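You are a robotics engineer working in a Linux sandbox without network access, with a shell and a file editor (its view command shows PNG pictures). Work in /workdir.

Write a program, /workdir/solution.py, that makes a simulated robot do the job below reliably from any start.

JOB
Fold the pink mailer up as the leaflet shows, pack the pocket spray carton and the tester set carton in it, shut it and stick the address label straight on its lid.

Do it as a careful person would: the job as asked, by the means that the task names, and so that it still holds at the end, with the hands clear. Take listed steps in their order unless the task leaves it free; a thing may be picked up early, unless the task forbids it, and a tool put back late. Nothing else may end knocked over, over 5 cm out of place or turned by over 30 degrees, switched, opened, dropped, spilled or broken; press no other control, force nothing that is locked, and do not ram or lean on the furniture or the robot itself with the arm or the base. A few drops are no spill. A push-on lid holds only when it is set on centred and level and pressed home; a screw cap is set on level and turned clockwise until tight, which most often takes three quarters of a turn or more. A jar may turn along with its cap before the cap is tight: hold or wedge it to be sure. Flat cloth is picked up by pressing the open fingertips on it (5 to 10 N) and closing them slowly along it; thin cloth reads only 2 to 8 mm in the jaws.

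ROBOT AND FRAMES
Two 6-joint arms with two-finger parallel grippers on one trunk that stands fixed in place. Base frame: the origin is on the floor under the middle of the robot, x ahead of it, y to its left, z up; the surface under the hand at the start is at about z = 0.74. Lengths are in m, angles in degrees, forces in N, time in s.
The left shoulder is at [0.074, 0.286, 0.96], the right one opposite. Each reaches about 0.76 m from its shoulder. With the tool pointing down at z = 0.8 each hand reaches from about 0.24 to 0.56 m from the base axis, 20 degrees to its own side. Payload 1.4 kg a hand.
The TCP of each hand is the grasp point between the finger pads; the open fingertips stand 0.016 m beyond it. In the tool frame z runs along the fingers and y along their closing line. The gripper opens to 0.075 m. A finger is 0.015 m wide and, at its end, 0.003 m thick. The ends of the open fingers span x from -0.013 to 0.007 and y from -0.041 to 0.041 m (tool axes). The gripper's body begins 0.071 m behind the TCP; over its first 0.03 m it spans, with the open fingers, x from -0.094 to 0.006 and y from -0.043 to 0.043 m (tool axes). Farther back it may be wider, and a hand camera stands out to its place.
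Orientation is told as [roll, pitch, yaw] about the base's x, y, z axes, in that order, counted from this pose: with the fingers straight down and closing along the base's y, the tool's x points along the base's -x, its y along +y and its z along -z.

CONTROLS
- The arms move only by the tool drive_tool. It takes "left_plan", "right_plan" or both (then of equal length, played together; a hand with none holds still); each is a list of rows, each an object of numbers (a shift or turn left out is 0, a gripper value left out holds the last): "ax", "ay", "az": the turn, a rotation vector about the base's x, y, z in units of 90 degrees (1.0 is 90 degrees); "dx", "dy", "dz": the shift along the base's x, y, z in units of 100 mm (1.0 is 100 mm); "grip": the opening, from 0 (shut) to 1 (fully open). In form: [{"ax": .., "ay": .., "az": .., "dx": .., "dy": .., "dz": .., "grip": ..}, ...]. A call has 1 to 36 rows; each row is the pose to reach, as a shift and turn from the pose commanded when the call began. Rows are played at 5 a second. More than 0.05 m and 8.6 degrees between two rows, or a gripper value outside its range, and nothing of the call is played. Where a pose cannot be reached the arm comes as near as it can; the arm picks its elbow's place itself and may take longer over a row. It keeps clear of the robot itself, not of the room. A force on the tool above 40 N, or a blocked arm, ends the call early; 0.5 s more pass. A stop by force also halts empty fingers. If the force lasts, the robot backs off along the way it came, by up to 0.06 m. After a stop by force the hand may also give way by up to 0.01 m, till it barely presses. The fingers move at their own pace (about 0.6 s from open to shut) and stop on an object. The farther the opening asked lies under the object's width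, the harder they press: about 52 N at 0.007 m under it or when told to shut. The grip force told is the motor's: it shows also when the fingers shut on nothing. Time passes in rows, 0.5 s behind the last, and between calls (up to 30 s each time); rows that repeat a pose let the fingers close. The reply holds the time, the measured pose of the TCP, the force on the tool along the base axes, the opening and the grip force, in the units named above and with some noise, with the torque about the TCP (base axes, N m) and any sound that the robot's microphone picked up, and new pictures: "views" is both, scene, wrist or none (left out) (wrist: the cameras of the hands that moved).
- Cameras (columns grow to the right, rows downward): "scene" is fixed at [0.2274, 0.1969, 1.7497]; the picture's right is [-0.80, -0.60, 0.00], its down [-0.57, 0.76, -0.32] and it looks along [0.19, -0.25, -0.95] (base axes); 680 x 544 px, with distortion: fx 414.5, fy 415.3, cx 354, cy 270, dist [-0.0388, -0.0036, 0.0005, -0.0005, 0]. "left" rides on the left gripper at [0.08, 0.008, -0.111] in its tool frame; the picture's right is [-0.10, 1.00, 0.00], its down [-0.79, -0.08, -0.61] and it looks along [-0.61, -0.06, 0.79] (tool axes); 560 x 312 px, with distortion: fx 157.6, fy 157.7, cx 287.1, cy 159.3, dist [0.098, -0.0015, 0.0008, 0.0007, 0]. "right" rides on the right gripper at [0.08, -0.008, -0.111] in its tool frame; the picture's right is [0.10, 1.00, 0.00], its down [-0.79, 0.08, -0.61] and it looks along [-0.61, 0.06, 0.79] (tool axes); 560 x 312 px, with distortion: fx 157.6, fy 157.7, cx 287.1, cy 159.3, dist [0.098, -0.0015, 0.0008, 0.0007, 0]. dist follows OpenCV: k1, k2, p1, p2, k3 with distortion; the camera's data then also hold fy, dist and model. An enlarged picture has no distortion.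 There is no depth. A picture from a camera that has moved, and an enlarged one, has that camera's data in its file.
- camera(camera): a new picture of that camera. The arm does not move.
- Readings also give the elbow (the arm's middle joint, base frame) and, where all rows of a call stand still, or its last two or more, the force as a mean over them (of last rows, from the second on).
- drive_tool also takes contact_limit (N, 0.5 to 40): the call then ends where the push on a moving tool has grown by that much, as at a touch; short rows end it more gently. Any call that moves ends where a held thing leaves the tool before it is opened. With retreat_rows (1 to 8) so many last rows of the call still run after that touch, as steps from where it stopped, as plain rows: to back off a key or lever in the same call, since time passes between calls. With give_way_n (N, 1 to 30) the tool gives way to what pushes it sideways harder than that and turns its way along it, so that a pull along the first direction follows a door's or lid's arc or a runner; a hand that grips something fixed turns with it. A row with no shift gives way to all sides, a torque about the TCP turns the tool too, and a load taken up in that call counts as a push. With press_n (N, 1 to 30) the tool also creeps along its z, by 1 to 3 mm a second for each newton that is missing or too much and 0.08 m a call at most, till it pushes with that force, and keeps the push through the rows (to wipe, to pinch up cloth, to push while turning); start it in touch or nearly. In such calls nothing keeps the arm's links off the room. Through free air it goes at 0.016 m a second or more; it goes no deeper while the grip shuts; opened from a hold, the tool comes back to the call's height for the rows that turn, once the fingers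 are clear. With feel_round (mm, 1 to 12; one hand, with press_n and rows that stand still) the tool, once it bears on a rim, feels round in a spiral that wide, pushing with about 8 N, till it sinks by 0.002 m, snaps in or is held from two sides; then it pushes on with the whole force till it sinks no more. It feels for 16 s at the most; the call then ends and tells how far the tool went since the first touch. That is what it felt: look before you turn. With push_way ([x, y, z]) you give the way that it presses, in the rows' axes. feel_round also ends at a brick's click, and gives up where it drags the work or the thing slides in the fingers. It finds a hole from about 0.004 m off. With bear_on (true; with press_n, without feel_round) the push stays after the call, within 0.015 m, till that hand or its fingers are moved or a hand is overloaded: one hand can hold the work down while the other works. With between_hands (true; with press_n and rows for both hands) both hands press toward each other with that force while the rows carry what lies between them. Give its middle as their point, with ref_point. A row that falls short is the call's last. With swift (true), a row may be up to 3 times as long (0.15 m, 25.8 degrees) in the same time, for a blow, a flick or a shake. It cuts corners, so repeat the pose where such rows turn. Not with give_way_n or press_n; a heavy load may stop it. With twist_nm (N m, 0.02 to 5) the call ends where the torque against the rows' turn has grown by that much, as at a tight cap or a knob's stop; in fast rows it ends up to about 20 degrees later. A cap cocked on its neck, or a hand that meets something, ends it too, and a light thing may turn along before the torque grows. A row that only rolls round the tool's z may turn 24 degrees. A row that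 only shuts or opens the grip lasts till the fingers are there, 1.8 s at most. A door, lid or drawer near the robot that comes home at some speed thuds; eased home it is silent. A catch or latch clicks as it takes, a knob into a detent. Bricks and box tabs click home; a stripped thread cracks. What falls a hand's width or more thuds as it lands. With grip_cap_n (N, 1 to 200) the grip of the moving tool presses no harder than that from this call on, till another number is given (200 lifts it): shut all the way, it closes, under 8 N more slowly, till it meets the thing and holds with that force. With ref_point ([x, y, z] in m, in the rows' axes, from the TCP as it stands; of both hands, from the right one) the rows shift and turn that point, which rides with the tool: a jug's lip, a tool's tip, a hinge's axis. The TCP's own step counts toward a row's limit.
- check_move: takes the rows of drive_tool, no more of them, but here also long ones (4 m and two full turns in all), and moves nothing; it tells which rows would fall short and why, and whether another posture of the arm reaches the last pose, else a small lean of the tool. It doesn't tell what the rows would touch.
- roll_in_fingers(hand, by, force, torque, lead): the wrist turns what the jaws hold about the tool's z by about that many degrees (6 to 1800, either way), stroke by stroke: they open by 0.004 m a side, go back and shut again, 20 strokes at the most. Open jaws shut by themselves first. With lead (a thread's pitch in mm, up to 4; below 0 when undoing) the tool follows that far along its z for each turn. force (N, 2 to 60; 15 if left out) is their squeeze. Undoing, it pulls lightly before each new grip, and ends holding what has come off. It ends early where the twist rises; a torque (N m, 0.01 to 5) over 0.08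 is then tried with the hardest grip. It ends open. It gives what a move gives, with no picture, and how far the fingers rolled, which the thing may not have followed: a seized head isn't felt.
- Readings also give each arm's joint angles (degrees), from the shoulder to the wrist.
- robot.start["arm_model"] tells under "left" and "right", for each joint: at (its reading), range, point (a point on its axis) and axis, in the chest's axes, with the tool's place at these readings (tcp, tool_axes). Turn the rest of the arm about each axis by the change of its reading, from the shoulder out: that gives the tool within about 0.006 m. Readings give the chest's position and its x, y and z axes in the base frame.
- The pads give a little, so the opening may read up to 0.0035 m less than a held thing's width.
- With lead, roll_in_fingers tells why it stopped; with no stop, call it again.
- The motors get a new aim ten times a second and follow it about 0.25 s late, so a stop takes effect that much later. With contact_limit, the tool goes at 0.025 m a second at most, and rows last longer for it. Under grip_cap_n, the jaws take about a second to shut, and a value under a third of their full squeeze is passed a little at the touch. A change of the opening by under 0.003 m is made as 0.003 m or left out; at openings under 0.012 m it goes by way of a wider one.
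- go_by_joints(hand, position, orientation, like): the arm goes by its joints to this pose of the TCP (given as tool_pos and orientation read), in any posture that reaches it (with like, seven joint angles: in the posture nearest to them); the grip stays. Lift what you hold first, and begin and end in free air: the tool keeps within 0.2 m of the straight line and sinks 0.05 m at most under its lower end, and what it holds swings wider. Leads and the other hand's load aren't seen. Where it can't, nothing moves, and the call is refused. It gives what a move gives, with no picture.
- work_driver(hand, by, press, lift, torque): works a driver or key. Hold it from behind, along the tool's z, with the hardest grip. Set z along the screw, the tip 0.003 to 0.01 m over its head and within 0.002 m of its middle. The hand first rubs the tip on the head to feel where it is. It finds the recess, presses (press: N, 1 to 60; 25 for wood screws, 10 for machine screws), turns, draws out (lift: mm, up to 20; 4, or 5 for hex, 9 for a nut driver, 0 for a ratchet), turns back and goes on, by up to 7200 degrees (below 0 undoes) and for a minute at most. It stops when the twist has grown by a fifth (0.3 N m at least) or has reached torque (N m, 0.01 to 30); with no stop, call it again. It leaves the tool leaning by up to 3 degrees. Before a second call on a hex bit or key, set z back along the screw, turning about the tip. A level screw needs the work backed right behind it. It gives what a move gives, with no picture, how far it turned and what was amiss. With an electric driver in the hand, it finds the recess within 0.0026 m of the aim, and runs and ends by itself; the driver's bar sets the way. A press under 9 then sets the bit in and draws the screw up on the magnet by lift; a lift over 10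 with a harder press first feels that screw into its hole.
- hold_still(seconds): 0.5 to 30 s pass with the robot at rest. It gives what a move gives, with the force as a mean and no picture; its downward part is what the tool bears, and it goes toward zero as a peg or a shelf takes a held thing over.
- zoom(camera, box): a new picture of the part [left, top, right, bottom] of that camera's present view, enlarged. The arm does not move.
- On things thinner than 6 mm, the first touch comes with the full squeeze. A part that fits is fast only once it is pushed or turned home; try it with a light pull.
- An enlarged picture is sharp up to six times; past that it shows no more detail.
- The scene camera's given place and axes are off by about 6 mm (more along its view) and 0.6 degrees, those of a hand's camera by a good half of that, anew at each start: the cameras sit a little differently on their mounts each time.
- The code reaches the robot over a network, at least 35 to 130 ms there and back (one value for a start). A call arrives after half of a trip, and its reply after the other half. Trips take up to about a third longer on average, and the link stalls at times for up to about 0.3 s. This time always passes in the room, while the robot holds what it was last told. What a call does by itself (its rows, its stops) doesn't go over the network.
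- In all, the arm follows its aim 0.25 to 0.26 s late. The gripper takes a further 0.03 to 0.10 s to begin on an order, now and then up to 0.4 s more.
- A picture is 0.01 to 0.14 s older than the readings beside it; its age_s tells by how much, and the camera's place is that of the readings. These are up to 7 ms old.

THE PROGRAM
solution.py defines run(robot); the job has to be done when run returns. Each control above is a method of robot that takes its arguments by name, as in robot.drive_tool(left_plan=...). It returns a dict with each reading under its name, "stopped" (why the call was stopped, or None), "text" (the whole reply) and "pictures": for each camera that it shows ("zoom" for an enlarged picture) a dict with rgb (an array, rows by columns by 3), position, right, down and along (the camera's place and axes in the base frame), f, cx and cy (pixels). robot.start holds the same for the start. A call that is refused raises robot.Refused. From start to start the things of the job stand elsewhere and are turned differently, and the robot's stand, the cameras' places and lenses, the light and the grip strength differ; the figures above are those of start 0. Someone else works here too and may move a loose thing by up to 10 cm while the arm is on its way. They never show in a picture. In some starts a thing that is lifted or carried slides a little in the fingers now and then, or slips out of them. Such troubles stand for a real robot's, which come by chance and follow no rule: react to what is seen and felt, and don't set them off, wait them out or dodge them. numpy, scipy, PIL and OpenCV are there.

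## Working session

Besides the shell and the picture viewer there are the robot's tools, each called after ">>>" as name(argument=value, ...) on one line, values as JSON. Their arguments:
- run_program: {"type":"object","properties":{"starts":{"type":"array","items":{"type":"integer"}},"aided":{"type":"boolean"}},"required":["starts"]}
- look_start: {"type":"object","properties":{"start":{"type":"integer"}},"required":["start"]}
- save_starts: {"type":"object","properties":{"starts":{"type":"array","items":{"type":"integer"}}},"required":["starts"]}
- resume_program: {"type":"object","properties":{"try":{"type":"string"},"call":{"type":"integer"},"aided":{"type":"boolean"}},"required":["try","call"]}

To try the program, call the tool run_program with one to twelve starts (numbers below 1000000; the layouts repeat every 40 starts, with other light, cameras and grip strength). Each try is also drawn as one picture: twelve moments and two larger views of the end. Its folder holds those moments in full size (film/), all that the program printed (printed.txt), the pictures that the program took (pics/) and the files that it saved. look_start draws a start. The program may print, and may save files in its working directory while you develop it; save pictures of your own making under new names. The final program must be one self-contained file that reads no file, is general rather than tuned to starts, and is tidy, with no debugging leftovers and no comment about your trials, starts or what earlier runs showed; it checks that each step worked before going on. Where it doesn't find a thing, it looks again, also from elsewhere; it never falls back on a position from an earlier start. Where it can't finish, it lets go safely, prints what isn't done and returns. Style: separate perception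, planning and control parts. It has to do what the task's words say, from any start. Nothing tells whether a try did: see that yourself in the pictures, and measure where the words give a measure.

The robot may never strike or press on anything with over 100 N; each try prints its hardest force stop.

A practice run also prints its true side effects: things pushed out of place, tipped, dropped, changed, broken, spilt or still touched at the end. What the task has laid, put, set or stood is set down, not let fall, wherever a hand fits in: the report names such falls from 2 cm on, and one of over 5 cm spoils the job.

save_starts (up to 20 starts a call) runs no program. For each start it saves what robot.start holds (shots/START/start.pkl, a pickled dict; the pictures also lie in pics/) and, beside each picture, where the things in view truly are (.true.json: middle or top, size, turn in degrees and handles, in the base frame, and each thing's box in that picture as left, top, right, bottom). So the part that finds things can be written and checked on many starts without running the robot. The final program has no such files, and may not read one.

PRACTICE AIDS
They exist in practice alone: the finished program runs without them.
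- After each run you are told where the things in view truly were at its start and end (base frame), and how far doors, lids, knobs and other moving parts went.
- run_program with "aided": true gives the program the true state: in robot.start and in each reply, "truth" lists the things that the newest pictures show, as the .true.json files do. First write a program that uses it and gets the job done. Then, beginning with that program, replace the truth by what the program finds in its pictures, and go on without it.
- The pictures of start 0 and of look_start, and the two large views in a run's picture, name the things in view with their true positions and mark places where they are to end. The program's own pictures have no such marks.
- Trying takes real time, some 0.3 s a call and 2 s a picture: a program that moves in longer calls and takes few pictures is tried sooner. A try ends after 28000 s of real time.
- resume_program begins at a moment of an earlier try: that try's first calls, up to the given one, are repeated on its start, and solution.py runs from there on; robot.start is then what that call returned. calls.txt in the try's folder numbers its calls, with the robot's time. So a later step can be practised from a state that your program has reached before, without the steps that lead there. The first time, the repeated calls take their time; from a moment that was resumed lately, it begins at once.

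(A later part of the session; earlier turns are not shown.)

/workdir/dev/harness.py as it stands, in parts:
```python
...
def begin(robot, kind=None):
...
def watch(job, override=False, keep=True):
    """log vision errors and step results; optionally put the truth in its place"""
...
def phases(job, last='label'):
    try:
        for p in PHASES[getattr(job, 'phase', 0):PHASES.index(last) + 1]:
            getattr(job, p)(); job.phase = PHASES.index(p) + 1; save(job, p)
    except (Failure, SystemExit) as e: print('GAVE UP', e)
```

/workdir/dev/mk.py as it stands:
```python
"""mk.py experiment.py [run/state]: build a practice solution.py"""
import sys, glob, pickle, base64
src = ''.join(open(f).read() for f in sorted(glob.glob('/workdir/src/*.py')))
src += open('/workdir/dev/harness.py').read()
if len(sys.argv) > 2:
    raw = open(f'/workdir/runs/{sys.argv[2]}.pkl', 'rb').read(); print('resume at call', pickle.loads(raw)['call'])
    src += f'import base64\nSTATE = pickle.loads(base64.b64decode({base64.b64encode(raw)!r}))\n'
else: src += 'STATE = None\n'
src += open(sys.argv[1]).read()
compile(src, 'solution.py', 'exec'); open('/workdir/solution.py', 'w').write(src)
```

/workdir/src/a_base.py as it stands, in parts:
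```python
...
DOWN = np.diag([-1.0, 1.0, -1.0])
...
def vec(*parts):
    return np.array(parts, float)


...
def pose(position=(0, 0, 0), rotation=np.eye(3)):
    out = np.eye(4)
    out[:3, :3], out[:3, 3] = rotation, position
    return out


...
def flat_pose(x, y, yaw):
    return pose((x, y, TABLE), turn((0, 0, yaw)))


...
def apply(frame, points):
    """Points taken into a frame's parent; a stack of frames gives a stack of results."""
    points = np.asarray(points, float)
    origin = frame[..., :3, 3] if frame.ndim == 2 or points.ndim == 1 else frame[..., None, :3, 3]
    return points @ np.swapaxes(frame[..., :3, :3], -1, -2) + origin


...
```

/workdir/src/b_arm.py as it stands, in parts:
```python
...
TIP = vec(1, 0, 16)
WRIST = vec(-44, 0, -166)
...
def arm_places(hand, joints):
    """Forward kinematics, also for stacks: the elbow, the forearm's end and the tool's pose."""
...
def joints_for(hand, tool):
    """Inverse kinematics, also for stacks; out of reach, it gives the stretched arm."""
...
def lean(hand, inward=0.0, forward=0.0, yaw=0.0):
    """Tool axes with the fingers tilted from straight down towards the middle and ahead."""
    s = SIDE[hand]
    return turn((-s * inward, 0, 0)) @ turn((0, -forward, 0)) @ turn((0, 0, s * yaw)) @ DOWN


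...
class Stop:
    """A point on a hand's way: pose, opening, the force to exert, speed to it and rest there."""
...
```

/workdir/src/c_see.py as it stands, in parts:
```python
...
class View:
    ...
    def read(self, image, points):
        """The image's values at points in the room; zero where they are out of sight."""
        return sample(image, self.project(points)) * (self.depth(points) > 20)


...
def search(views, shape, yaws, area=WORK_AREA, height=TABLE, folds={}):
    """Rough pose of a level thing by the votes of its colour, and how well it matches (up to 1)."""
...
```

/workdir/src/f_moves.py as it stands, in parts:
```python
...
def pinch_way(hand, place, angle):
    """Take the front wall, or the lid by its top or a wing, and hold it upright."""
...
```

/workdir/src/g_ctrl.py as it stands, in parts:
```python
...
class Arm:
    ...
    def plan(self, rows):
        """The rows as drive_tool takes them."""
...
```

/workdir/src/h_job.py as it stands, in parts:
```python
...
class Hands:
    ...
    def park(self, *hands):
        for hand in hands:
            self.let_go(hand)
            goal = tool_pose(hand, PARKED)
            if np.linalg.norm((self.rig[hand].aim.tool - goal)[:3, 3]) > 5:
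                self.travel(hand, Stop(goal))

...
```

```bash
cd /workdir; cat src/j_steps.py; ls runs/065_start7; cat runs/065_start7/printed.txt | head -60
```

```text
# ============================================================== control: the steps

DRAG_FORCE = 13
CARTON_GRIP = 20


class Handling(Eyes):
    """Taking hold of the mailer and the cartons and moving them about."""

    def hold(self, hand, place):
        """Pinch the mailer at one of the GRIPS or press on its base, unless the hand does so already."""
        if self.holds.get(hand, [None])[0] == place:
            return

        def way():
            return pinch_way(hand, place, self.folds[GRIPS[place][0]]) if place in GRIPS else hold_down_way(hand)

        self.let_go(OTHER[hand])
        stops = self.approach(hand, way)
        self.holds[hand] = place, (way()[0].tool - stops[0].tool)[:3, 3]
        self.play(hand, stops)
        require(place not in GRIPS or 0.6 < self.rig[hand].gap < 5, 'the fingers missed the card')

    def route(self, stage, mover):
        """The path to a better place for a stage, with cartons cleared off it; None if this one will do."""
        for _ in range(4):
            goal = stage.best_place(self.table, self.places)
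            here, there = stage.rating(np.array([self.base, goal]), self.table, self.places)
            path = self.base[None] if here < there + 2.5 else plan_slide(mover, self.base, goal, self.table, self.places)
            swept = np.vstack([stage.swept(path[-1:]), mover.swept(path)])
            blocking = [name for name in CARTONS if name in self.places
                        and in_the_way(name, self.places[name], swept)]
            if not blocking:
                break
            self.insist(self.put_aside, blocking[0], swept)
        return path if len(path) > 1 else None

    def drag(self, path):
        """Press both hands on the flat blank and draw it along as much of a path as they can."""
        tools, pressed = plan_drag(path, self.table, self.obstacles()), UP * -DRAG_FORCE
        for hand in HANDS:
            self.travel(hand, Stop(pose(UP * 35) @ tools[hand][0], 0))
        if not was_moved([self.rig.view(hand) for hand in HANDS], MAILER, self.base):
            ways = {}
            for hand in HANDS:
                down, steps = Stop(tools[hand][0], speed=LANDING), np.diff(tools[hand][:, :3, 3], axis=0)
                pulls = steps / np.maximum(np.linalg.norm(steps, axis=1, keepdims=True), 3) * DRAG_FORCE / 2
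                ways[hand] = [down.moved(UP * 16, speed=80), down, down.but(push=pressed)], [
                    Stop(tool, push=pressed + pull, speed=70) for tool, pull in zip(tools[hand][1:], pulls)]
            self.move({hand: ways[hand][0] for hand in HANDS})
            self.move({hand: ways[hand][1] + [Stop(push=pressed)] for hand in HANDS}, in_step=True)
            self.base = path[len(tools['left']) - 1]
            self.move({hand: [Stop(self.rig[hand].tool), Stop(pose(UP * 40) @ self.rig[hand].tool)]
                       for hand in HANDS})
        self.park('right')
        self.look('left')
        self.park('left')

    def lay_out_blank(self):
        stage, mover = wall_stage(), Stage(LID_LEFT, {}, {}, np.array([(0, 41, 0)]) + BASE_CORNERS / 2)
        for _ in range(8):
            path = self.route(stage, mover)
            if path is None:
                return
            self.drag(path)
        raise Failure('the blank does not follow the hands')

    def bring(self, stage, hand, place):
        """Pinch the mailer and slide it to where there is room for a stage."""
        mover = Stage(stage.facing, self.folds, {hand: pinch_way(hand, place, 90)[-1:]})
        path = self.route(stage, mover)
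        self.hold(hand, place)
        if path is not None:
            aim = self.rig[hand].aim
            held = inverse(self.base) @ aim.tool
            self.go(hand, Stop(), *(Stop(base @ held, speed=80) for base in path[1:]), Stop(push=aim.push))
            self.base = path[-1]

    def carton_room(self, name):
        return Room('left', hand_balls(CARTONS[name][1] + 20), self.obstacles(name) + mailer_blocks(self.base, self.folds))

    def draw_nearer(self, name):
        """Press on a carton that lies too far off to be gripped, and pull it towards the arm."""
        top = apply(self.places[name], UP * CARTONS[name][2])
        pull = unit((vec(330, 250, 0) - top) * (1, 1, 0))
        shift = max((pull * length for length in (100, 80, 60, 40)), key=lambda shift: min(10, *(
            block.distance(top + shift) - 55 for block in self.carton_room(name).blocks)))
        leans = [lean('left', 0, forward, yaw) for forward in (15, 30, 45, 60) for yaw in (0, -30)]
        rotation = max(leans, key=lambda axes: min(10, *(
            joint_room('left', tip_at(top + step, axes)) for step in (0, UP * 14, shift))))
        above, down, pressed = press_on(top, rotation, 7)
        self.travel('left', above.moved(UP * 15))
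        self.go('left', above, down, pressed, pressed.moved(shift, push=pressed.push + pull * 3, speed=50),
                Stop(push=pressed.push))
        self.places[name] = pose(shift) @ self.places[name]
        self.back_off('left', UP * 40)

    def move_carton(self, name, goal_of):
        """Pick a carton up and set it down at the pose that `goal_of` gives."""
        hand, width = 'left', CARTONS[name][1]
        self.park('right')
        for _ in range(5):
            self.look_at(name)
            place = self.places[name]
            ease, held, goal = plan_carry(self.carton_room(name), name, place, goal_of())
            if ease < 0:
                self.draw_nearer(name)
                continue
            grip = Stop(place @ held, width + 20, speed=50)
            self.travel(hand, grip.moved(UP * 35))
            if not was_moved([self.rig.view(hand)], SHAPES[name], place):
                break
        else:
            raise Failure('a carton cannot be reached')
        self.go(hand, grip)
        self.go(hand, Stop(gap=0, rest=1.2), grip_cap_n=CARTON_GRIP)
        self.loads[hand] = carton_balls(name, held)
        del self.places[name]
        try:
            low = Stop(goal @ held, 0, speed=40)
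            self.go(hand, grip.moved(UP * 25, gap=0))
            require(abs(self.rig[hand].gap - width) < 6, 'a carton slipped from the fingers')
            self.travel(hand, low.moved(goal[:3, 2] * (70 if goal[2, 3] > TABLE + 5 else 25)))
            require(abs(self.rig[hand].gap - width) < 6, 'a carton slipped from the fingers')
            place = goal
            self.go(hand, low)
        finally:
            self.places[name], self.loads[hand] = place, np.zeros((0, 4))
        self.go(hand, Stop(gap=width + 5, rest=0.6), grip_cap_n=FULL_GRIP)
        self.back_off(hand, goal[:3, 2] * 80)

    def put_aside(self, name, swept):
        self.move_carton(name, lambda: pose(UP * 1.5) @ plan_parking(
            self.carton_room(name), name, self.table, self.places, swept))
        self.places[name][2, 3] = TABLE
        self.look_at(name)
        self.park('left')


class Job(Handling):
    """The steps of the leaflet. Each looks at what it has done and fails if that is not right."""

    def raise_back_wall(self):
        self.hold('right', 'base')
        self.look('left')
        if self.folds.get('back', 0) < 10:
            self.work('left', prise_way())
            self.play('left', back_wall_way())
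        else:
            self.work('left', back_wall_way())
        self.folds['back'] = WALLS_UP['back']
        require(self.measure('left', ['back'], range(0, 125, 4), 70) > 68, 'the back wall does not stand')

    def raise_front_wall(self):
        under, bend = front_wall_way()
        if self.folds.get('front', 0) < 25:
            self.hold('left', 'lid')
            self.look('right')
            self.travel('right', under[0].placed(self.base))
            tilt = tilt_way(self.folds['back'])
            self.play('left', tilt)
            self.play('right', under[1:])
            self.play('left', tilt[-2:-1])
            self.let_go('left')
            self.work('left', hold_down_way('left'))
            self.holds['left'] = 'base', UP * 14
        else:
            self.hold('left', 'base')
            self.look('right')
            self.work('right', under)
        self.play('right', bend)
        self.folds['front'] = WALLS_UP['front']
        require(self.measure('right', ['front'], range(0, 125, 4)) > 74, 'the front wall does not stand')

    def fold_ear(self, hand, wall):
        ear = f'{wall} ear{MARK[hand]}'
        self.hold(OTHER[hand], 'lid' if (hand, wall) == ('right', 'back') else 'front')
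        self.look(hand)
        self.work(hand, ear_way(hand, wall))
        self.folds[ear] = 90
        require(self.measure(hand, [ear], range(0, 125, 5)) > 65, f'a {wall} ear does not stay in')

    def scoop_side_flap(self, hand):
        """The other hand lifts the mailer, so that this one gets under the flap."""
        holder, (way, lifts) = OTHER[hand], scoop_way(hand)
        held = self.rig[holder].aim
        loose = held.but(push=(0, 0, 0), speed=80)
        self.travel(hand, way[0].placed(self.base))
        self.go(holder, loose, loose.moved(UP * lifts[0]))
        self.play(hand, way[1:2])
        self.move({holder: [loose.moved(UP * lift, speed=200) for lift in lifts[2:]],
                   hand: [stop.placed(self.base).but(speed=200) for stop in way[2:]]}, in_step=True)
        self.go(holder, loose.but(speed=LANDING), held)

    def seat_tab(self, hand):
        """Lean on the inner wall, then free the outer one: the pad drags the tab into its slot."""
        holder, arm = OTHER[hand], self.rig[hand]
        outward = self.base[:3, 0] * -SIDE[hand]
        held, leaning = self.rig[holder].aim, Stop(arm.tool, push=outward * 8.5 - UP * 12)
        self.move({hand: [leaning], holder: [Stop(push=outward * -4 - UP * 12)]})
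        self.go(hand, leaning.moved(outward * 4 - UP * 2, gap=15, rest=0.8))
        self.move({hand: [Stop(arm.tool)], holder: [held]})
        self.go(hand, Stop(gap=24, rest=0.4))
        self.back_off(hand, arm.tool[:3, 2] * -75)

    def roll_side_wall(self, hand):
        self.hold(OTHER[hand], 'lid' if hand == 'right' else 'front')
        self.look(hand)
        self.rig.heard = ''
        self.scoop_side_flap(hand)
        self.play(hand, roll_way(hand))
        self.seat_tab(hand)
        self.folds.update(side_folded(hand))
        self.look(hand)
        self.work(hand, click_way(hand))
        require('click' in self.rig.heard, 'a side wall does not lock')

    def fold_side(self, hand):
        self.insist(self.bring, side_stage(hand), OTHER[hand], 'front')
        self.insist(self.fold_ear, hand, 'front')
        self.insist(self.fold_ear, hand, 'back')
        self.insist(self.roll_side_wall, hand)
        self.park(hand)

    def pack(self, name):
        self.park('right')
        self.look('left')
        self.move_carton(name, lambda: packed_place(name, self.base))
        del self.places[name]

    def fold_wing(self, hand):
        wing = 'wing' + MARK[hand]
        self.hold(OTHER[hand], 'tuck')
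        self.look(hand)
        self.work(hand, wing_way(hand))
        self.folds[wing] = 100
        require(self.measure(hand, [wing], range(0, 135, 5), 130) > 85, 'a wing does not stay in')
        self.park(hand)

    def fold_tuck(self, hand):
        self.hold(hand, 'tuck')
        self.play(hand, tuck_way(hand))
        del self.holds[hand]
        self.folds['tuck'] = 42
        require(self.measure(hand, ['tuck'], range(0, 95, 5), 170) > 25, 'the tuck flap does not stay bent')

    def shut_lid(self, hand):
        way = self.approach(hand, lambda: lid_way(hand, self.folds))
        self.play(hand, way, grip_cap_n=10)
        self.go(hand, Stop(), grip_cap_n=FULL_GRIP)
        self.folds.update(SHUT)
        require(self.measure(hand, ['lid'], range(0, 95, 5), 50) > 84, 'the lid does not stay shut')
        self.park(hand)

    def take_label(self, grip):
        self.look('right')
        for _ in range(3):
            self.look_at('label')
            way = [stop.placed(self.places['label']) for stop in grip.take_way() + grip.peel_way()]
            self.travel('right', way[0])
            if not was_moved([self.rig.view('right')], SHAPES['label'], self.places['label']):
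                break
        self.go('right', *way[1:])

    def lay_label(self, grip):
        way = [stop.placed(LABEL_SPOT) for stop in grip.lay_way()]
        self.loads['right'] = grip.label_balls()
        self.work('right', way)
        self.loads['right'] = np.zeros((0, 4))

    def press_label(self):
        self.play('right', self.approach('right', smooth_way))

    def get_ready(self):
        self.insist(self.calibrate, HIGH_LOOKS)
        self.find_things()
        self.insist(self.lay_out_blank)
        self.insist(self.calibrate, CLOSE_LOOKS)

    def fold_walls(self):
        self.insist(self.raise_back_wall)
        self.park('right')
        self.insist(self.raise_front_wall)
        self.park('right')

    def fold_sides(self):
        for hand in ('right', 'left'):
            self.fold_side(hand)

    def pack_cartons(self):
        for name in CARTONS:
            self.insist(self.pack, name)

    def shut(self):
        hand, self.label_grip = plan_finish(self.table, self.places['label'])
        self.insist(self.bring, lid_stage(hand, self.label_grip), OTHER[hand], 'tuck')
        self.insist(self.fold_wing, hand)
        self.insist(self.fold_wing, OTHER[hand])
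        self.insist(self.fold_tuck, hand)
        self.insist(self.shut_lid, hand)

    def label(self):
        self.insist(self.take_label, self.label_grip)
        self.lay_label(self.label_grip)
        self.insist(self.press_label)
calls.txt
film
film.png
get_ready.pkl
pics
printed.txt
snaps.png
solution.py
view0041.pkl
view0058.pkl
view0075.pkl
view0123.pkl
view0131.pkl
view0142.pkl
view0149.pkl
view0157.pkl
view0178.pkl
[0.258, -0.0771, 0.9973] False
[0.258, -0.0771, 0.9973] False
[0.3651, -0.0792, 0.9926] True
[0.3652, -0.0791, 0.9927] False
[0.3653, -0.0791, 0.9927] False
calibrate 
lay_out_blank(417,-59,-1) l<-1,3,0> l<-1,4,-1> l<-0,3,-0> 
calibrate 
[get_ready 119]
raise_back_wall r<-2,-1,-0> l<-1,-2,-0> m<-6,1,0 B79/76 L1/12 T-12/1> B=76 L=12
  check: (row 8: the arm would meet the robot's body; short by 0.025 m and 0.0 degrees; a
  check: (row 11: the arm would meet the robot's body; short by 0.021 m and 0.0 degrees; 
  check: (row 13: the arm would meet the robot's body; short by 0.025 m and 0.0 degrees; 
  check: (row 12: the arm would meet the robot's body; short by 0.025 m and 0.0 degrees; 
  check: (row 15: the arm would meet the robot's body; short by 0.021 m and 0.0 degrees; 
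!! ["left hand short: row 8 (row 8: the arm would meet the robot's body; short by 0.026 m and 0.0 degrees)"]
!! ["left hand short: row 1 (row 1: the arm would meet the robot's body; short by 0.004 m and 0.0 degrees)"]
!! ["left hand short: row 1 (row 1: the arm would meet the robot's body; short by 0.02 m and 1.0 degrees)"]
FAIL raise_front_wall: the front wall does not stand l<1,1,-0> MOVED r<-0,0,-0 T-25/0> m<14,-15,-21 B74/110 F-1/1 L17/-19 w-0/-22 T21/4> B=110 L=-19 T=4 w-=-22
GAVE UP 
```

View /workdir/runs/065_start7/film.png

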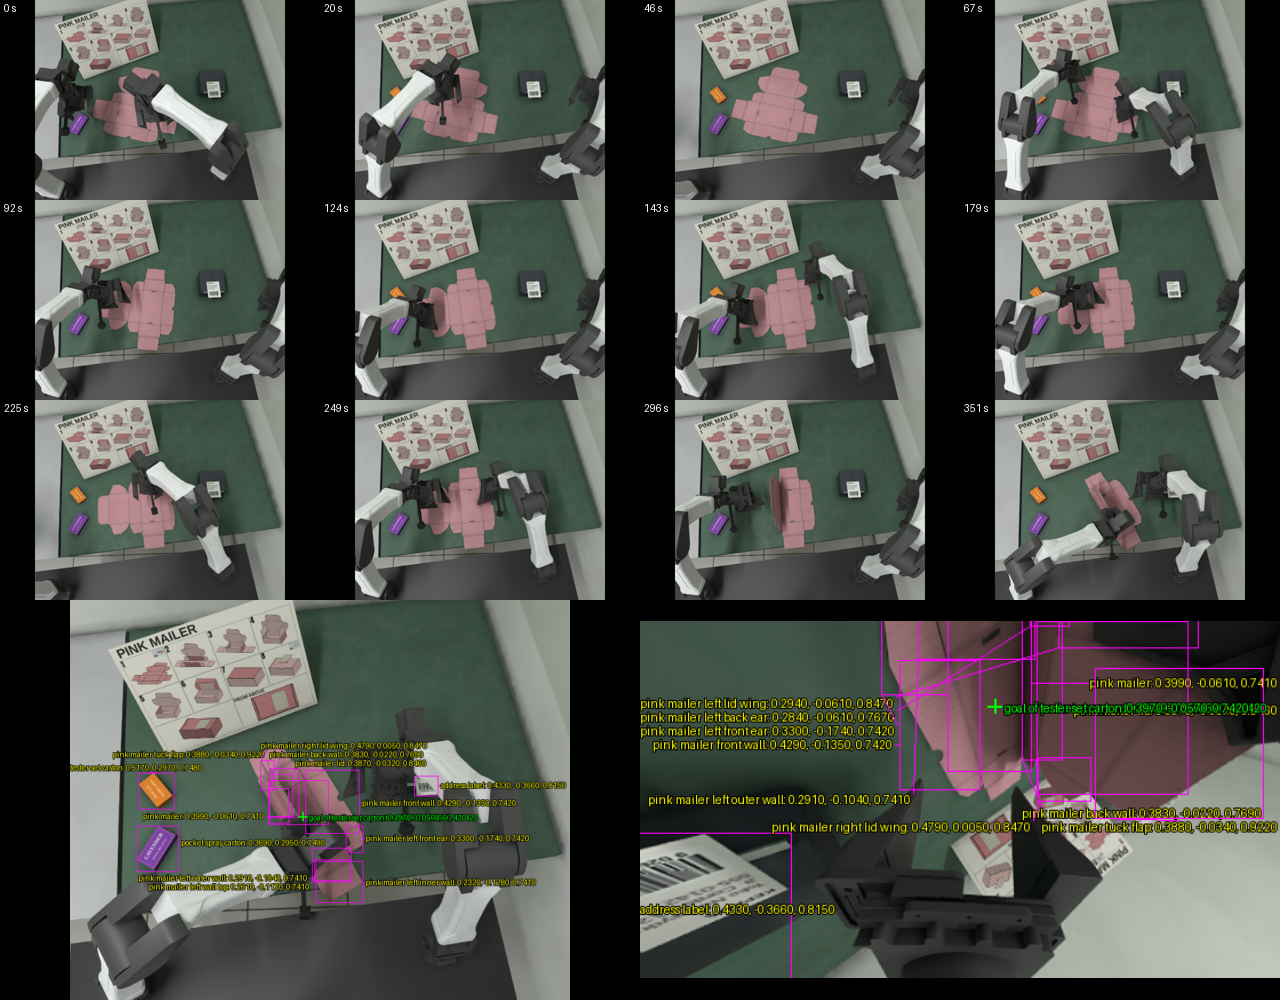

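```bash
cd /workdir; cat src/c_see.py
```

```text
# ============================================================== perception: pictures

GREEN, PINK, GREY = vec(-0.24, -0.16), vec(0.30, 0.04), vec(0, 0)
TABLE_LIGHT = 4.3


def hues(rgb, gains=1.0):
    """Redness, blueness and lightness as logarithms, and red less green."""
    soft = cv2.GaussianBlur(np.asarray(rgb, np.float32), (0, 0), 0.7)
    red, green, blue = np.moveaxis((soft + 5) * np.float32(gains), 2, 0)
    return np.log(red / green), np.log(blue / green), np.log((red + green + blue) / 3), red - green


def white_balance(rgb):
    """Gains that bring the green table, the pink blank and grey things to their usual colours."""
    redness, blueness, light, _ = hues(rgb)
    casts = np.arange(-0.4, 0.41, 0.01)
    score = 0
    for hue in (GREEN, PINK, GREY):
        counts = np.histogram2d(redness.ravel(), blueness.ravel(), casts + hue[:, None])[0]
        score = score + np.log(cv2.GaussianBlur(counts, (0, 0), 2) + 3)
    red, blue = casts[list(np.unravel_index(score.argmax(), score.shape))] + GREEN
    table = np.hypot(redness - red, blueness - blue) < 0.07
    if not table.any():
        return np.ones(3)
    red, blue, bright = (np.median(image[table]) for image in (redness, blueness, light))
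    return np.exp(TABLE_LIGHT - bright + vec(GREEN[0] - red, 0, GREEN[1] - blue))


class View:
    """A picture, the place of its camera and the colours that tell things apart."""

    def __init__(self, picture, gains):
        self.rgb = np.asarray(picture['rgb'])
        axes = np.stack([picture['right'], picture['down'], picture['along']], 1)
        self.told = pose(vec(*picture['position']) * 1000, Rotation.from_matrix(axes).as_matrix())
        self.frame = self.told
        self.focal = vec(picture['f'], picture.get('fy', picture['f']))
        self.centre = vec(picture['cx'], picture['cy'])
        self.distortion = picture.get('dist')
        self.hand = self.reading = self.gap = None
        redness, blueness, self.light, self.flush = hues(self.rgb, gains)
        violet = blueness > 0.1 + 0.6 * redness
        plain = (redness > -0.13) & (redness < 0.15)
        self.colours = {
            'green': (redness < -0.13) & (blueness < -0.03) & (self.light > 3.3),
            'pink': (redness > 0.17) & (blueness > -0.22) & ~violet & (self.light > 3.3),
            'purple': (redness > 0.1) & violet & (self.light > 3.8),
            'orange': (redness > 0.25) & (blueness < -0.35) & (self.light > 3.8),
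            'white': plain & (self.light > 4.75),
            'dark': plain & (self.light < 4.6)}
        self.clear = np.ones(self.light.shape, np.uint8)

    def project(self, points, frame=None):
        local = apply(inverse(self.frame if frame is None else frame), points)
        x, y = np.moveaxis(local[..., :2] / np.maximum(local[..., 2:], 5), -1, 0)
        if self.distortion is not None:
            k1, k2, p1, p2 = self.distortion[:4]
            r2 = np.minimum(x * x + y * y, 6)
            scale = 1 + k1 * r2 + k2 * r2 * r2
            x, y = (x * scale + 2 * p1 * x * y + p2 * (r2 + 2 * x * x),
                    y * scale + p1 * (r2 + 2 * y * y) + 2 * p2 * x * y)
        return np.stack([x, y], -1) * self.focal + self.centre

    def depth(self, points):
        return (points - self.frame[:3, 3]) @ self.frame[:3, 2]

    def box_round(self, points, border=6):
        pixels = self.project(points)
        size = vec(*self.light.shape[::-1])
        return [*np.clip(pixels.min(0) - border, 0, size - 20),
                *np.clip(pixels.max(0) + border, 20, size)]

    def cover(self, polygons):
        """The pixels that polygons in the room cover."""
        mask = np.zeros(self.light.shape, np.uint8)
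        for polygon in polygons:
            if self.depth(polygon).max() > 20:
                cv2.fillPoly(mask, [np.round(self.project(polygon) * 8).astype(np.int32)], 1, shift=3)
        return mask

    def hide_behind(self, centres, radii):
        """Leave out what these balls hide."""
        ahead = self.depth(centres) > radii
        rays = centres[ahead] - self.frame[:3, 3]
        first = np.cross(rays, self.frame[:3, 0])
        axes = np.stack([first, np.cross(rays, first)], 1)
        axes *= radii[ahead, None, None] / np.linalg.norm(axes, axis=2, keepdims=True)
        self.clear &= 1 - self.cover(centres[ahead, None] + arc((0, 0), 1.1, 0, 324, 10) @ axes)

    def background(self, colour):
        """Where there is surely no thing of this colour."""
        return self.colours['green'] | self.colours[{'white': 'dark', 'pink': 'white'}.get(colour, 'pink')]

    def votes(self, colour):
        return (np.float32(self.colours[colour]) - self.background(colour)) * self.clear

    def read(self, image, points):
        """The image's values at points in the room; zero where they are out of sight."""
        return sample(image, self.project(points)) * (self.depth(points) > 20)


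def sample(image, pixels):
    pixels = np.asarray(pixels, np.float32)
    if not pixels.size:
        return pixels[..., 0]
    grid = pixels.reshape(-1, 1, 2) if pixels.ndim < 3 else pixels
    return cv2.remap(np.float32(image), grid, None, cv2.INTER_LINEAR).reshape(pixels.shape[:-1])


def level_grid(low, high, cell, height):
    """Points on a level plane, x down the rows and y along the columns."""
    return np.stack(np.meshgrid(np.arange(low[0], high[0], cell), np.arange(low[1], high[1], cell),
                                [height], indexing='ij'), -1)[:, :, 0]


def nudge(values, centre=vec(0, 0, 0)):
    """A small rigid motion: three shifts, then three turns about a centre."""
    return pose(values[:3]) @ about(centre, values[3:6])


def flat_shift(values):
    return pose((values[0], values[1], 0), turn((0, 0, values[2])))


def solve(misfit, start, spread, scale=np.inf, rounds=3):
    """Robust least squares with a Gaussian prior. Gives the values and their information."""
    values = np.array(start, float)
    weights = np.asarray(spread, float) ** -2
    for _ in range(rounds):
        errors = misfit(values)
        slopes = np.stack([(misfit(values + step) - errors) / 0.02
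                           for step in np.eye(len(values)) * 0.02], 1)
        trusted = slopes.T / (1 + (errors / scale) ** 2)
        information = trusted @ slopes + np.diag(weights)
        values -= np.linalg.solve(information, trusted @ errors + weights * values)
    return values, information


# ============================================================== perception: things

CELL = 4.0
WORK_AREA = vec(130, -620), vec(780, 520)


class Face:
    """A flat polygon with points along its edges and all over it."""

    def __init__(self, outline):
        self.outline = outline = np.array(outline, float)
        self.edge, self.ways = along_edges(outline, 4)
        self.middle = outline.mean(0)
        axes = np.linalg.svd(outline - self.middle)[2]
        self.axes, self.normal = axes[:2], axes[2]
        self.hull = ConvexHull((outline - self.middle) @ self.axes.T).equations
        size = abs(outline - self.middle).max() * 1.5
        grid = self.middle + level_grid((-size, -size), (size, size), CELL, 0).reshape(-1, 3) @ axes
        self.spots = grid[self.holds(grid)]

    def holds(self, points):
        flat = (points - self.middle) @ self.axes.T
        return (flat @ self.hull[:, :2].T + self.hull[:, 2] < 0).all(1)

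    def hides(self, eye, points):
        here, there = (eye - self.middle) @ self.normal, (points - self.middle) @ self.normal
        crossing = eye + (points - eye) * (here / (here - there + 1e-9))[:, None]
        return (there * np.sign(here) < -CARD) & self.holds(crossing)


class Shape:
    """What a thing looks like: faces of one colour, which folds may move."""

    def __init__(self, colour, outlines, thickness=0.0, frames=None):
        self.colour, self.thickness = colour, thickness
        self.faces = {name: Face(outline) for name, outline in outlines.items()}
        self.frames = frames or (lambda base, folds: dict.fromkeys(outlines, base))

    @classmethod
    def slab(cls, colour, size):
        top = np.array([(-1, -1, 1), (1, -1, 1), (1, 1, 1), (-1, 1, 1)]) * size * (0.5, 0.5, 1)
        outlines = {'top': top}
        for k in range(4 if size[2] else 0):
            outlines[k] = [top[k - 1], top[k], top[k] * (1, 1, 0), top[k - 1] * (1, 1, 0)]
        return cls(colour, outlines)

    def points(self, part, base, folds):
        return np.vstack([apply(frame, getattr(self.faces[name], part))
                          for name, frame in self.frames(base, folds).items()])

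    def silhouette(self, view, frames):
        return view.cover(apply(frames[name], face.edge) for name, face in self.faces.items())


MAILER = Shape('pink', {name: panel.outline for name, panel in PANELS.items()}, CARD, panel_frames)
SHAPES = {'spray': Shape.slab('purple', CARTONS['spray']), 'tester': Shape.slab('orange', CARTONS['tester']),
          'label': Shape.slab('white', vec(*LABEL, 0))}


def around(base, reach):
    return base[:2, 3] - reach, base[:2, 3] + reach


def search(views, shape, yaws, area=WORK_AREA, height=TABLE, folds={}):
    """Rough pose of a level thing by the votes of its colour, and how well it matches (up to 1)."""
    spots = shape.points('spots', np.eye(4), folds)
    weights = np.ones(len(spots))
    if np.ptp(spots[:, 2]) < 20:
        near = level_grid(spots.min(0) - 30, spots.max(0) + 30, CELL, spots[:, 2].max()).reshape(-1, 3)
        halo = near[abs(cKDTree(spots[:, :2]).query(near[:, :2])[0] - 16) < 8]
        spots, weights = np.vstack([spots, halo]), np.append(weights, [-0.5] * len(halo))
    levels = np.round(spots[:, 2] / 9) * 9
    half = int(np.linalg.norm(spots[:, :2], axis=1).max() / CELL) + 2
    charts = {}
    for level in np.unique(levels):
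        grid = level_grid(area[0] - half * CELL, area[1] + half * CELL, CELL, height + level)
        votes = np.float32([view.read(view.votes(shape.colour), grid) for view in views])
        charts[level] = votes.sum(0) / np.maximum(abs(votes).sum(0), 1)
    best = (None, -np.inf)
    for yaw in yaws:
        cells = np.round((spots @ turn((0, 0, yaw)).T)[:, :2] / CELL).astype(int) + half
        scores = 0
        for level, chart in charts.items():
            template = np.zeros((2 * half + 1,) * 2, np.float32)
            np.add.at(template, tuple(cells[levels == level].T), weights[levels == level])
            scores = scores + cv2.matchTemplate(chart, template, cv2.TM_CCORR) / abs(weights).sum()
        if scores.max() > best[1]:
            place = area[0] + CELL * np.array(np.unravel_index(scores.argmax(), scores.shape))
            best = (pose((*place, height), turn((0, 0, yaw))), scores.max())
    return best


def agreement(views, shape, base, folds={}):
    """How far the colours that are seen bear out a pose, from -1 to 1; near 0 if few are seen."""
    spots = shape.points('spots', base, folds)
    votes = np.array([view.read(view.votes(shape.colour), spots) for view in views])
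    return votes.sum() / max(abs(votes).sum(), len(spots) / 6)


def edge_normals(view, points, ways):
    pixels = view.project(points)
    normals = (view.project(points + ways) - pixels)[:, ::-1] * (1, -1)
    return pixels, normals / (np.linalg.norm(normals, axis=1, keepdims=True) + 1e-9)


def strongest_step(steps, allowed, offsets):
    """Place and size of the best step along each search line, near ones preferred."""
    score = steps * allowed * (1 - 0.3 * abs(offsets) / offsets[-1])
    line = np.arange(len(steps))
    best = np.clip(score.argmax(1), 1, len(offsets) - 2)
    before, at, after = (steps[line, best + k] for k in (-1, 0, 1))
    fine = np.clip(0.5 * (before - after) / np.minimum(before - 2 * at + after, -1e-6), -1, 1)
    return offsets[best] + fine * (offsets[1] - offsets[0]), score[line, best]


def match_outline(view, shape, frames, reach):
    """Where the outline really lies, within `reach` mm: for each face its points, pixels, normals."""
    mask, matches = shape.silhouette(view, frames), {}
    contrast = np.exp(view.light) if shape.colour == 'white' else view.flush
    own, other = view.colours[shape.colour], view.background(shape.colour) * view.clear
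    for name, face in shape.faces.items():
        points = apply(frames[name], face.edge)
        pixels, normals = edge_normals(view, points, face.ways @ frames[name][:3, :3].T)
        outward = sample(mask, pixels - 2.5 * normals) - sample(mask, pixels + 2.5 * normals)
        used = (abs(outward) > 0.9) & (view.read(view.clear, points) > 0.99)
        if not used.any():
            continue
        points, pixels, normals = points[used], pixels[used], (normals * np.sign(outward)[:, None])[used]
        span = int(np.clip(reach * view.focal[0] / np.median(view.depth(points)), 3, 60))
        offsets = np.arange(-span - 3, span + 3.1, 0.5)
        lines = pixels[:, None] + normals[:, None] * offsets[:, None]
        values = sample(contrast, lines)
        allowed = (sample(own, lines)[:, :-12] > 0.5) & (sample(other, lines)[:, 12:] > 0.5)
        shift, size = strongest_step(values[:, 4:-8] - values[:, 8:-4], allowed, offsets[6:-6])
        outer = np.sign(dot(view.project(points + frames[name][:3, :3] @ face.normal) - pixels, normals))
        local = face.edge[used] + outer[:, None] * face.normal * shape.thickness / 2
        found = size > 6
        if found.any():
            matches[name] = (local[found], (pixels + normals * shift[:, None])[found], normals[found])
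    return matches


def fit_outline(views, shape, model, spread, reach):
    """Fit the values for which `model` gives a pose and folds.

    Gives the values, their information and the number of outline points that agree."""
    values, information, agreed = np.zeros(len(spread)), None, 0
    for part in (1, 0.75, 0.5, 0.3, 0.15, 0.1):
        frames = shape.frames(*model(values))
        matches = [(view, name, *match) for view in views
                   for name, match in match_outline(view, shape, frames, reach * part).items()]
        if sum(len(match[2]) for match in matches) < 12:
            return values, information, 0

        def misfit(trial):
            frames = shape.frames(*model(trial))
            return np.concatenate([dot(view.project(apply(frames[name], local)) - pixels, normals)
                                   for view, name, local, pixels, normals in matches])

        scale = max(0.7, np.median(abs(misfit(values))) * 1.5)
        values, information = solve(misfit, values, spread, scale, rounds=2)
        agreed = int((abs(misfit(values)) < 1.5).sum())
    return values, information, agreed


def refine(views, shape, base, folds={}, loose={}, reach=14):
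    """A closer pose of a thing, its folds with the `loose` ones fitted, and the points that agree."""
    def model(values):
        return base @ flat_shift(values), {**folds, **{
            name: folds.get(name, 0) + change for name, change in zip(loose, values[3:])}}

    values, _, agreed = fit_outline(views, shape, model, [reach / 4, reach / 4, reach / 8, *loose.values()], reach)
    return *model(values), agreed


def locate(views, shape, base, folds={}, loose={}):
    """Pose and folds of a thing last known at `base`, also if it was moved; None if it isn't seen."""
    found = refine(views, shape, base, folds, loose)
    if agreement(views, shape, *found[:2]) < 0.93:
        rough = search(views, shape, yaw_of(base) + np.arange(-36, 37, 6), around(base, 124),
                       base[2, 3], folds)[0]
        other = refine(views, shape, rough, folds, loose)
        if agreement(views, shape, *other[:2]) > agreement(views, shape, *found[:2]) + 0.03:
            found = other
    return found[:2] if agreement(views, shape, *found[:2]) > 0.7 and found[2] >= 20 else None


def was_moved(views, shape, base, folds={}):
    """Whether pictures from close by, which may show little of a thing, speak against its pose."""
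    spots = shape.points('spots', base, folds)
    votes = np.array([view.read(view.votes(shape.colour), spots) for view in views])
    found, _, agreed = refine(views, shape, base, folds)
    return (votes < 0).sum() > 0.12 * max(abs(votes).sum(), 60) or (agreed > 25 and apart(found, base, 50) > 7)


def fold_evidence(view, base, folds):
    """How well a picture bears out the mailer's shape: the area of the right colour, and its edges."""
    frames = panel_frames(base, folds)
    pixel = view.depth(base[:3, 3]) / view.focal[0]
    area = (view.votes('pink') * MAILER.silhouette(view, frames)).sum() * pixel ** 2
    points = np.vstack([apply(frames[name], face.edge) for name, face in MAILER.faces.items()])
    ways = np.vstack([face.ways @ frames[name][:3, :3].T for name, face in MAILER.faces.items()])
    seen = view.read(view.clear, points) > 0.99
    for name, face in MAILER.faces.items():
        back = inverse(frames[name])
        seen &= ~face.hides(apply(back, view.frame[:3, 3]), apply(back, points))
    pixels, normals = edge_normals(view, points[seen], ways[seen])
    across = sample(view.light, pixels[:, None] + normals[:, None] * np.arange(-3.0, 4)[:, None])
    steps = abs(across[:, 2:] - across[:, :-2]).max(1)
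    return area / 40 + (np.minimum(steps / 0.12, 1) - 0.4).sum()


def scan_fold(views, base, folds, creases, angles):
    """The angle, the same for all these creases, that the pictures bear out best."""
    return max(angles, key=lambda angle: sum(
        fold_evidence(view, base, {**folds, **dict.fromkeys(creases, angle)}) for view in views))


class Table:
    """The table's near and left edges, and the distance to what stands at its back."""

    LOW, HIGH, BACK = vec(60, -560), vec(900, 620), 470

    def __init__(self, views, covered):
        grid = level_grid(self.LOW, self.HIGH, CELL, TABLE)
        green = np.any([view.read(view.colours['green'], grid) > 0.9 for view in views], 0)
        free = cv2.morphologyEx(np.uint8(green), cv2.MORPH_OPEN, np.ones((3, 3)))
        self.near = grid[np.argmax(free.sum(1) > 30), 0, 0]
        self.left = grid[0, ::-1][np.argmax(free.sum(0)[::-1] > 30), 1]
        for block in covered:
            free |= block.distance(grid) < 14
        blocked = (free == 0) & (grid[..., 0] > self.BACK) & (grid[..., 1] < self.left - 10)
        blocked = cv2.morphologyEx(np.uint8(blocked), cv2.MORPH_OPEN, np.ones((21, 21)))
        self.room = CELL * (cv2.distanceTransform(1 - blocked, cv2.DIST_L2, 5)
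                            - cv2.distanceTransform(blocked, cv2.DIST_L2, 5))

    def distance(self, points):
        cells = np.clip((points[..., :2] - self.LOW) / CELL, 0, vec(*self.room.shape) - 1).astype(int)
        return self.room[cells[..., 0], cells[..., 1]] + np.maximum(points[..., 2] - TABLE, 0) / 5

    def inset(self, points):
        return np.minimum(points[..., 0] - self.near, self.left - points[..., 1])


# ============================================================== perception: the robot's own errors


def camera_place(view, tool, mount):
    on_hand = inverse(view.reading) @ view.told
    return tool @ nudge(mount, on_hand[:3, 3]) @ on_hand


def camera_from_blank(view, base):
    """Where the camera is if the flat blank lies at `base`, with its information; or None."""
    centre = base[:3, 3]
    values, information, agreed = fit_outline(
        [view], MAILER, lambda values: (inverse(nudge(values, centre)) @ base, {}),
        vec(12, 12, 12, 4, 4, 4), 30)
    return (nudge(values, centre) @ view.frame, information) if agreed >= 70 else None


def fingertip_pixels(view):
    """The outermost pixel of each open finger in a hand camera's enlarged picture."""
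    on_hand = inverse(view.reading) @ view.told
    found = []
    for s in (1, -1):
        corner = vec(3.5, s * (view.gap / 2 + 1.5), 14.5)
        guess, root = view.project([corner, corner + (0, s * 1.5, -15)], on_hand)
        dark = cv2.morphologyEx(np.uint8(view.colours['dark']), cv2.MORPH_OPEN, np.ones((3, 3)))
        labels = cv2.connectedComponents(dark)[1]
        rows, columns = np.nonzero(labels)
        near = np.hypot(columns - guess[0], rows - guess[1]) < 70
        if near.sum() < 200:
            continue
        finger = np.bincount(labels[rows[near], columns[near]]).argmax()
        pixels = np.stack([columns, rows], 1)[near & (labels[rows, columns] == finger)]
        way = unit(guess - root)
        ahead = pixels @ way
        end = pixels[ahead > ahead.max() - 4].mean(0)
        end = end + way * (ahead.max() - end @ way)
        beyond = end + np.array(arc((0, 0), 14, -70, 70, 7)) @ [way, way[::-1] * (1, -1)]
        if sample(view.colours['pink'], beyond).min() > 0.5 and np.linalg.norm(end - guess) < 45:
            found.append((corner, end))
    return found


class Survey:
    """Finds the errors of the joints and cameras from pictures of the flat blank."""

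    SCENE, BLANK = vec(7, 7, 10, 0.7, 0.7, 0.7), vec(80, 80, 8)
    ARM = vec(1.2, 1.5, 1.5, 2, 2, 2, 3, 3, 3, 0.4, 0.4, 0.4)
    PLAY = vec(1.3, 1.6, 1.0, 0.22, 0.22, 0.25)

    def __init__(self, rig):
        self.rig = rig
        self.values = np.zeros(30)
        self.placings, self.sightings, self.fingertips = [], [], []

    @property
    def blank(self):
        return self.placings[-1] @ flat_shift(self.values[-3:])

    def blank_lies_at(self, base):
        self.placings.append(base)
        self.values = np.append(self.values, (0, 0, 0))

    def forget_placing(self):
        self.sightings = [entry for entry in self.sightings if entry[1] < len(self.placings) - 1]

    def add_picture(self, view, rough=False):
        """Use a picture of the blank, `rough` if its camera's place is in doubt; False if it won't do."""
        base = self.blank
        if rough:
            base = search([view], MAILER, yaw_of(base) + np.arange(-12, 13, 4), around(base, 110))[0]
        fit = camera_from_blank(view, base)
        if fit is None:
            return False
        frame, information = fit
        covariance = np.linalg.inv(information)
        if view.hand:
            lever = np.eye(6)
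            lever[:3, 3:] = np.cross(np.eye(3), view.reading[:3, 3] - base[:3, 3]) * np.pi / 180
            covariance += lever @ np.diag(self.PLAY ** 2) @ lever.T
        whiten = np.linalg.cholesky(np.linalg.inv(covariance)).T
        self.sightings.append((view, len(self.placings) - 1, inverse(base) @ frame, whiten))
        return True

    def add_fingertips(self, view):
        self.fingertips += [(view, corner, pixel) for corner, pixel in fingertip_pixels(view)]

    @staticmethod
    def of_arm(values, hand):
        first = 6 + 12 * HANDS.index(hand)
        return values[first:first + 6], values[first + 6:first + 12]

    def misfit(self, values):
        errors = []
        for view, placing, seen, whiten in self.sightings:
            base = self.placings[placing] @ flat_shift(values[30 + 3 * placing:])
            if view.hand:
                offsets, mount = self.of_arm(values, view.hand)
                frame = camera_place(view, self.rig[view.hand].shifted(view.reading, offsets), mount)
            else:
                frame = nudge(values, view.told[:3, 3]) @ view.told
            off, centre = base @ seen @ inverse(frame), base[:3, 3]
            errors.append(whiten @ np.append(apply(off, centre) - centre, turn_of(off[:3, :3])))
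        for view, corner, pixel in self.fingertips:
            on_hand = camera_place(view, np.eye(4), self.of_arm(values, view.hand)[1])
            errors.append((view.project(corner, on_hand) - pixel) / 2)
        return np.concatenate(errors)

    def settle(self):
        spread = np.concatenate([self.SCENE, self.ARM, self.ARM] + [self.BLANK] * len(self.placings))
        self.values = solve(self.misfit, self.values, spread, scale=4, rounds=2)[0]
        for hand in HANDS:
            self.rig[hand].recalibrate(*self.of_arm(self.values, hand))
        self.rig.scene_error = nudge(self.values, self.rig.scene_place)
```

```bash
cd /workdir; cat dev/env.py; cat > dev/x1.py <<'E'
def run(robot):
    job = begin(robot); watch(job, True); OPT['stop'] = True
    phases(job)
E
sed -n '120,128p;158,170p' runs/065_start7/calls.txt | cut -c1-150; cat > /tmp/a.py <<'E'
exec(open('/workdir/dev/env.py').read())
base=flat_pose(417,-59,-1)
for s in pinch_way('left','lid',76)[:3]:
    t=base@s.tool; j=joints_for('left',t); k,e,_=arm_places('left',j)
    print(j.round(), 'tip',apply(t,TIP).round(),'cam',apply(t,(85,0,-118)).round(),'wrist',apply(t,WRIST).round(),'end',e.round(),'knee',k.round())
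E
python3 /tmp/a.py
```

```text
import glob
exec(''.join(open(f).read() for f in sorted(glob.glob('/workdir/src/*.py'))))
np.set_printoptions(precision=1, suppress=True, linewidth=220)
120 225.5 s camera
121 228.1 s check_move
122 232.2 s drive_tool
123 232.2 s camera
124 233.4 s camera
125 233.7 s check_move
126 237.1 s drive_tool
127 237.2 s camera
128 238.3 s camera
158 306.8 s drive_tool
159 307.1 s check_move
160 310.5 s drive_tool
161 310.6 s camera
162 311.8 s camera
163 312.2 s check_move
164 313.9 s drive_tool
165 316.4 s drive_tool
166 318.1 s drive_tool
167 319.1 s drive_tool
168 321.7 s drive_tool
169 322.8 s check_move
170 322.9 s check_move
[52. 16. 90. 52. 54. 48.] tip [369.  29. 964.] cam [ 219.   13. 1012.] wrist [ 287.    5. 1131.] end [ 271.   26. 1200.] knee [ 117.  225. 1213.]
[ 50.  15. 115.  22.  61.  41.] tip [369.  31. 873.] cam [218.  34. 922.] wrist [ 286.   33. 1042.] end [ 263.   60. 1107.] knee [ 116.  234. 1215.]
[ 54.  20. 105.  27.  59.  45.] tip [368.  -7. 879.] cam [217.  -4. 927.] wrist [ 285.   -5. 1047.] end [ 265.   22. 1113.] knee [ 127.  210. 1207.]
```

View /workdir/runs/065_start7/snaps.png

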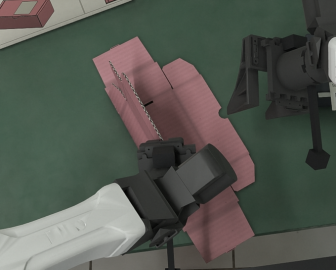

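```bash
cd /workdir; cat > dev/x2.py <<'E'
def run(robot):
    job = begin(robot); job.park('right', 'left'); arm = job.rig['left']
    for name, rot in (('pinch', (flat_pose(417,-59,-1) @ pinch_way('left','lid',76)[1].tool)[:3,:3]), ('down', DOWN), ('fw20', lean('left', 0, 20))):
        print(name)
        for z in (880, 920, 960, 1000, 1050, 1100):
            line = []
            for y in (-80, -40, 0, 40, 80, 120, 180):
                def cam(x): return Stop(pose(vec(x, y, z) - rot @ vec(85, 0, -118), rot), 40)
                t = robot.check_move(left_plan=arm.plan([cam(300), cam(120)]))['text']
                m = re.search(r'row (\d+): (.*?); short by ([\d.]+) m', t)
                line.append('  ok ' if not m else f"{120 + float(m[3]) * 1000:4.0f}" + ('!' if m[1] == '1' else 'b' if 'body' in m[2] else '?'))
            print(z, ' '.join(line))
E
python3 dev/mk.py dev/x2.py
```

```text
(no output)
```

>>> run_program(starts=[7], aided=true)

```text
start 7: the program ran to its end; ended at 14 s after 130 calls; force stops 0; side effects: none; picture: runs/066_start7/film.png
truly, at the start (base frame, m): pink mailer middle [0.374, 0.027, 0.741], turned -110.0 degrees; pocket spray carton middle [0.369, 0.295, 0.749], turned -34.0 degrees; pink mailer inside top [0.378, 0.025, 0.742], turned -110.0 degrees; tester set carton middle [0.517, 0.297, 0.748], turned -145.0 degrees; address label middle [0.433, -0.366, 0.815], turned -95.0 degrees; pink mailer left front ear middle [0.335, 0.153, 0.741], turned to -0.0 degrees (shut 90.0, open 0.0); pink mailer left wall top middle [0.424, 0.167, 0.741], turned to -0.0 degrees (shut 90.0, open 0.0); pink mailer left inner wall middle [0.434, 0.196, 0.741], turned to -0.0 degrees (shut 90.0, open 0.0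); pink mailer left outer wall middle [0.413, 0.136, 0.741], turned to -0.0 degrees (shut 90.0, open 0.0); pink mailer right front ear middle [0.264, -0.047, 0.741], turned to -0.0 degrees (shut 90.0, open 0.0); pink mailer right wall top middle [0.324, -0.114, 0.741], turned to -0.0 degrees (shut 90.0, open 0.0); pink mailer right outer wall middle [0.335, -0.083, 0.741], turned to -0.0 degrees (shut 90.0, open 0.0); pink mailer right inner wall middle [0.314, -0.143, 0.741], turned to -0.0 degrees (shut 90.0, open 0.0); pink mailer front wall middle [0.298, 0.053, 0.741], turned to 0.0 degrees (shut 90.0, open 0.0); pink mailer left back ear middle [0.484, 0.101, 0.741], turned to 0.0 degrees (shut 90.0, open 0.0); pink mailer right back ear middle [0.413, -0.1, 0.741], turned to 0.0 degrees (shut 90.0, open 0.0)
truly, at the end (base frame, m): pink mailer middle [0.374, 0.027, 0.741], turned -110.0 degrees; pocket spray carton middle [0.369, 0.295, 0.749], turned -34.0 degrees; pink mailer inside top [0.378, 0.025, 0.742], turned -110.0 degrees; tester set carton middle [0.517, 0.297, 0.748], turned -145.0 degrees; address label middle [0.433, -0.366, 0.815], turned -95.0 degrees; label feeder middle [0.476, -0.369, 0.777], turned -95.0 degrees; pink mailer left inner wall middle [0.434, 0.196, 0.741], turned to -0.0 degrees (shut 90.0, open 0.0); pink mailer left front ear middle [0.335, 0.153, 0.741], turned to -0.0 degrees (shut 90.0, open 0.0); pink mailer right inner wall middle [0.314, -0.143, 0.741], turned to -0.0 degrees (shut 90.0, open 0.0); pink mailer left wall top middle [0.424, 0.167, 0.741], turned to -0.0 degrees (shut 90.0, open 0.0); pink mailer left outer wall middle [0.413, 0.136, 0.741], turned to -0.0 degrees (shut 90.0, open 0.0); pink mailer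 right wall top middle [0.324, -0.114, 0.741], turned to -0.0 degrees (shut 90.0, open 0.0)
truly, parts that move: pink mailer left front ear turns from 90 (shut) to 0 (open) degrees: -0 at the start, -0 to -0 on the way, -0 at the end; pink mailer left wall top turns from 90 (shut) to 0 (open) degrees: -0 at the start, -0 to -0 on the way, -0 at the end; pink mailer left inner wall turns from 90 (shut) to 0 (open) degrees: -0 at the start, -0 to -0 on the way, -0 at the end; pink mailer left outer wall turns from 90 (shut) to 0 (open) degrees: -0 at the start, -0 to -0 on the way, -0 at the end; pink mailer right front ear turns from 90 (shut) to 0 (open) degrees: -0 at the start, -0 to -0 on the way, -0 at the end; pink mailer right wall top turns from 90 (shut) to 0 (open) degrees: -0 at the start, -0 to -0 on the way, -0 at the end; pink mailer right outer wall turns from 90 (shut) to 0 (open) degrees: -0 at the start, -0 to -0 on the way, -0 at the end; pink mailer right inner wall turns from 90 (shut) to 0 (open) degrees: -0 at the start, -0 to -0 on the way, -0 at the end
pinch
880   ok    ok    ok    ok    ok    ok    ok 
920   ok    ok    ok    ok    ok    ok    ok 
960   ok    ok    ok    ok    ok    ok    ok 
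1000   ok    ok    ok    ok    ok    ok    ok 
1050   ok    ok    ok    ok    ok    ok    ok 
1100  161!   ok    ok    ok    ok    ok    ok 
down
880   ok    ok    ok    ok    ok    ok    ok 
920   ok    ok    ok    ok    ok    ok    ok 
960  129!   ok    ok    ok    ok    ok    ok 
1000  146!   ok    ok    ok    ok    ok    ok 
1050  181!  149!   ok    ok    ok    ok    ok 
1100  234!  203!  170!  143!   ok    ok    ok 
fw20
880   ok    ok    ok    ok    ok    ok    ok 
920   ok    ok    ok    ok    ok    ok    ok 
960   ok    ok    ok    ok    ok    ok    ok 
1000   ok    ok    ok    ok    ok    ok    ok 
1050  151!   ok    ok    ok    ok    ok    ok 
1100  198!  158!   ok    ok    ok    ok    ok
```

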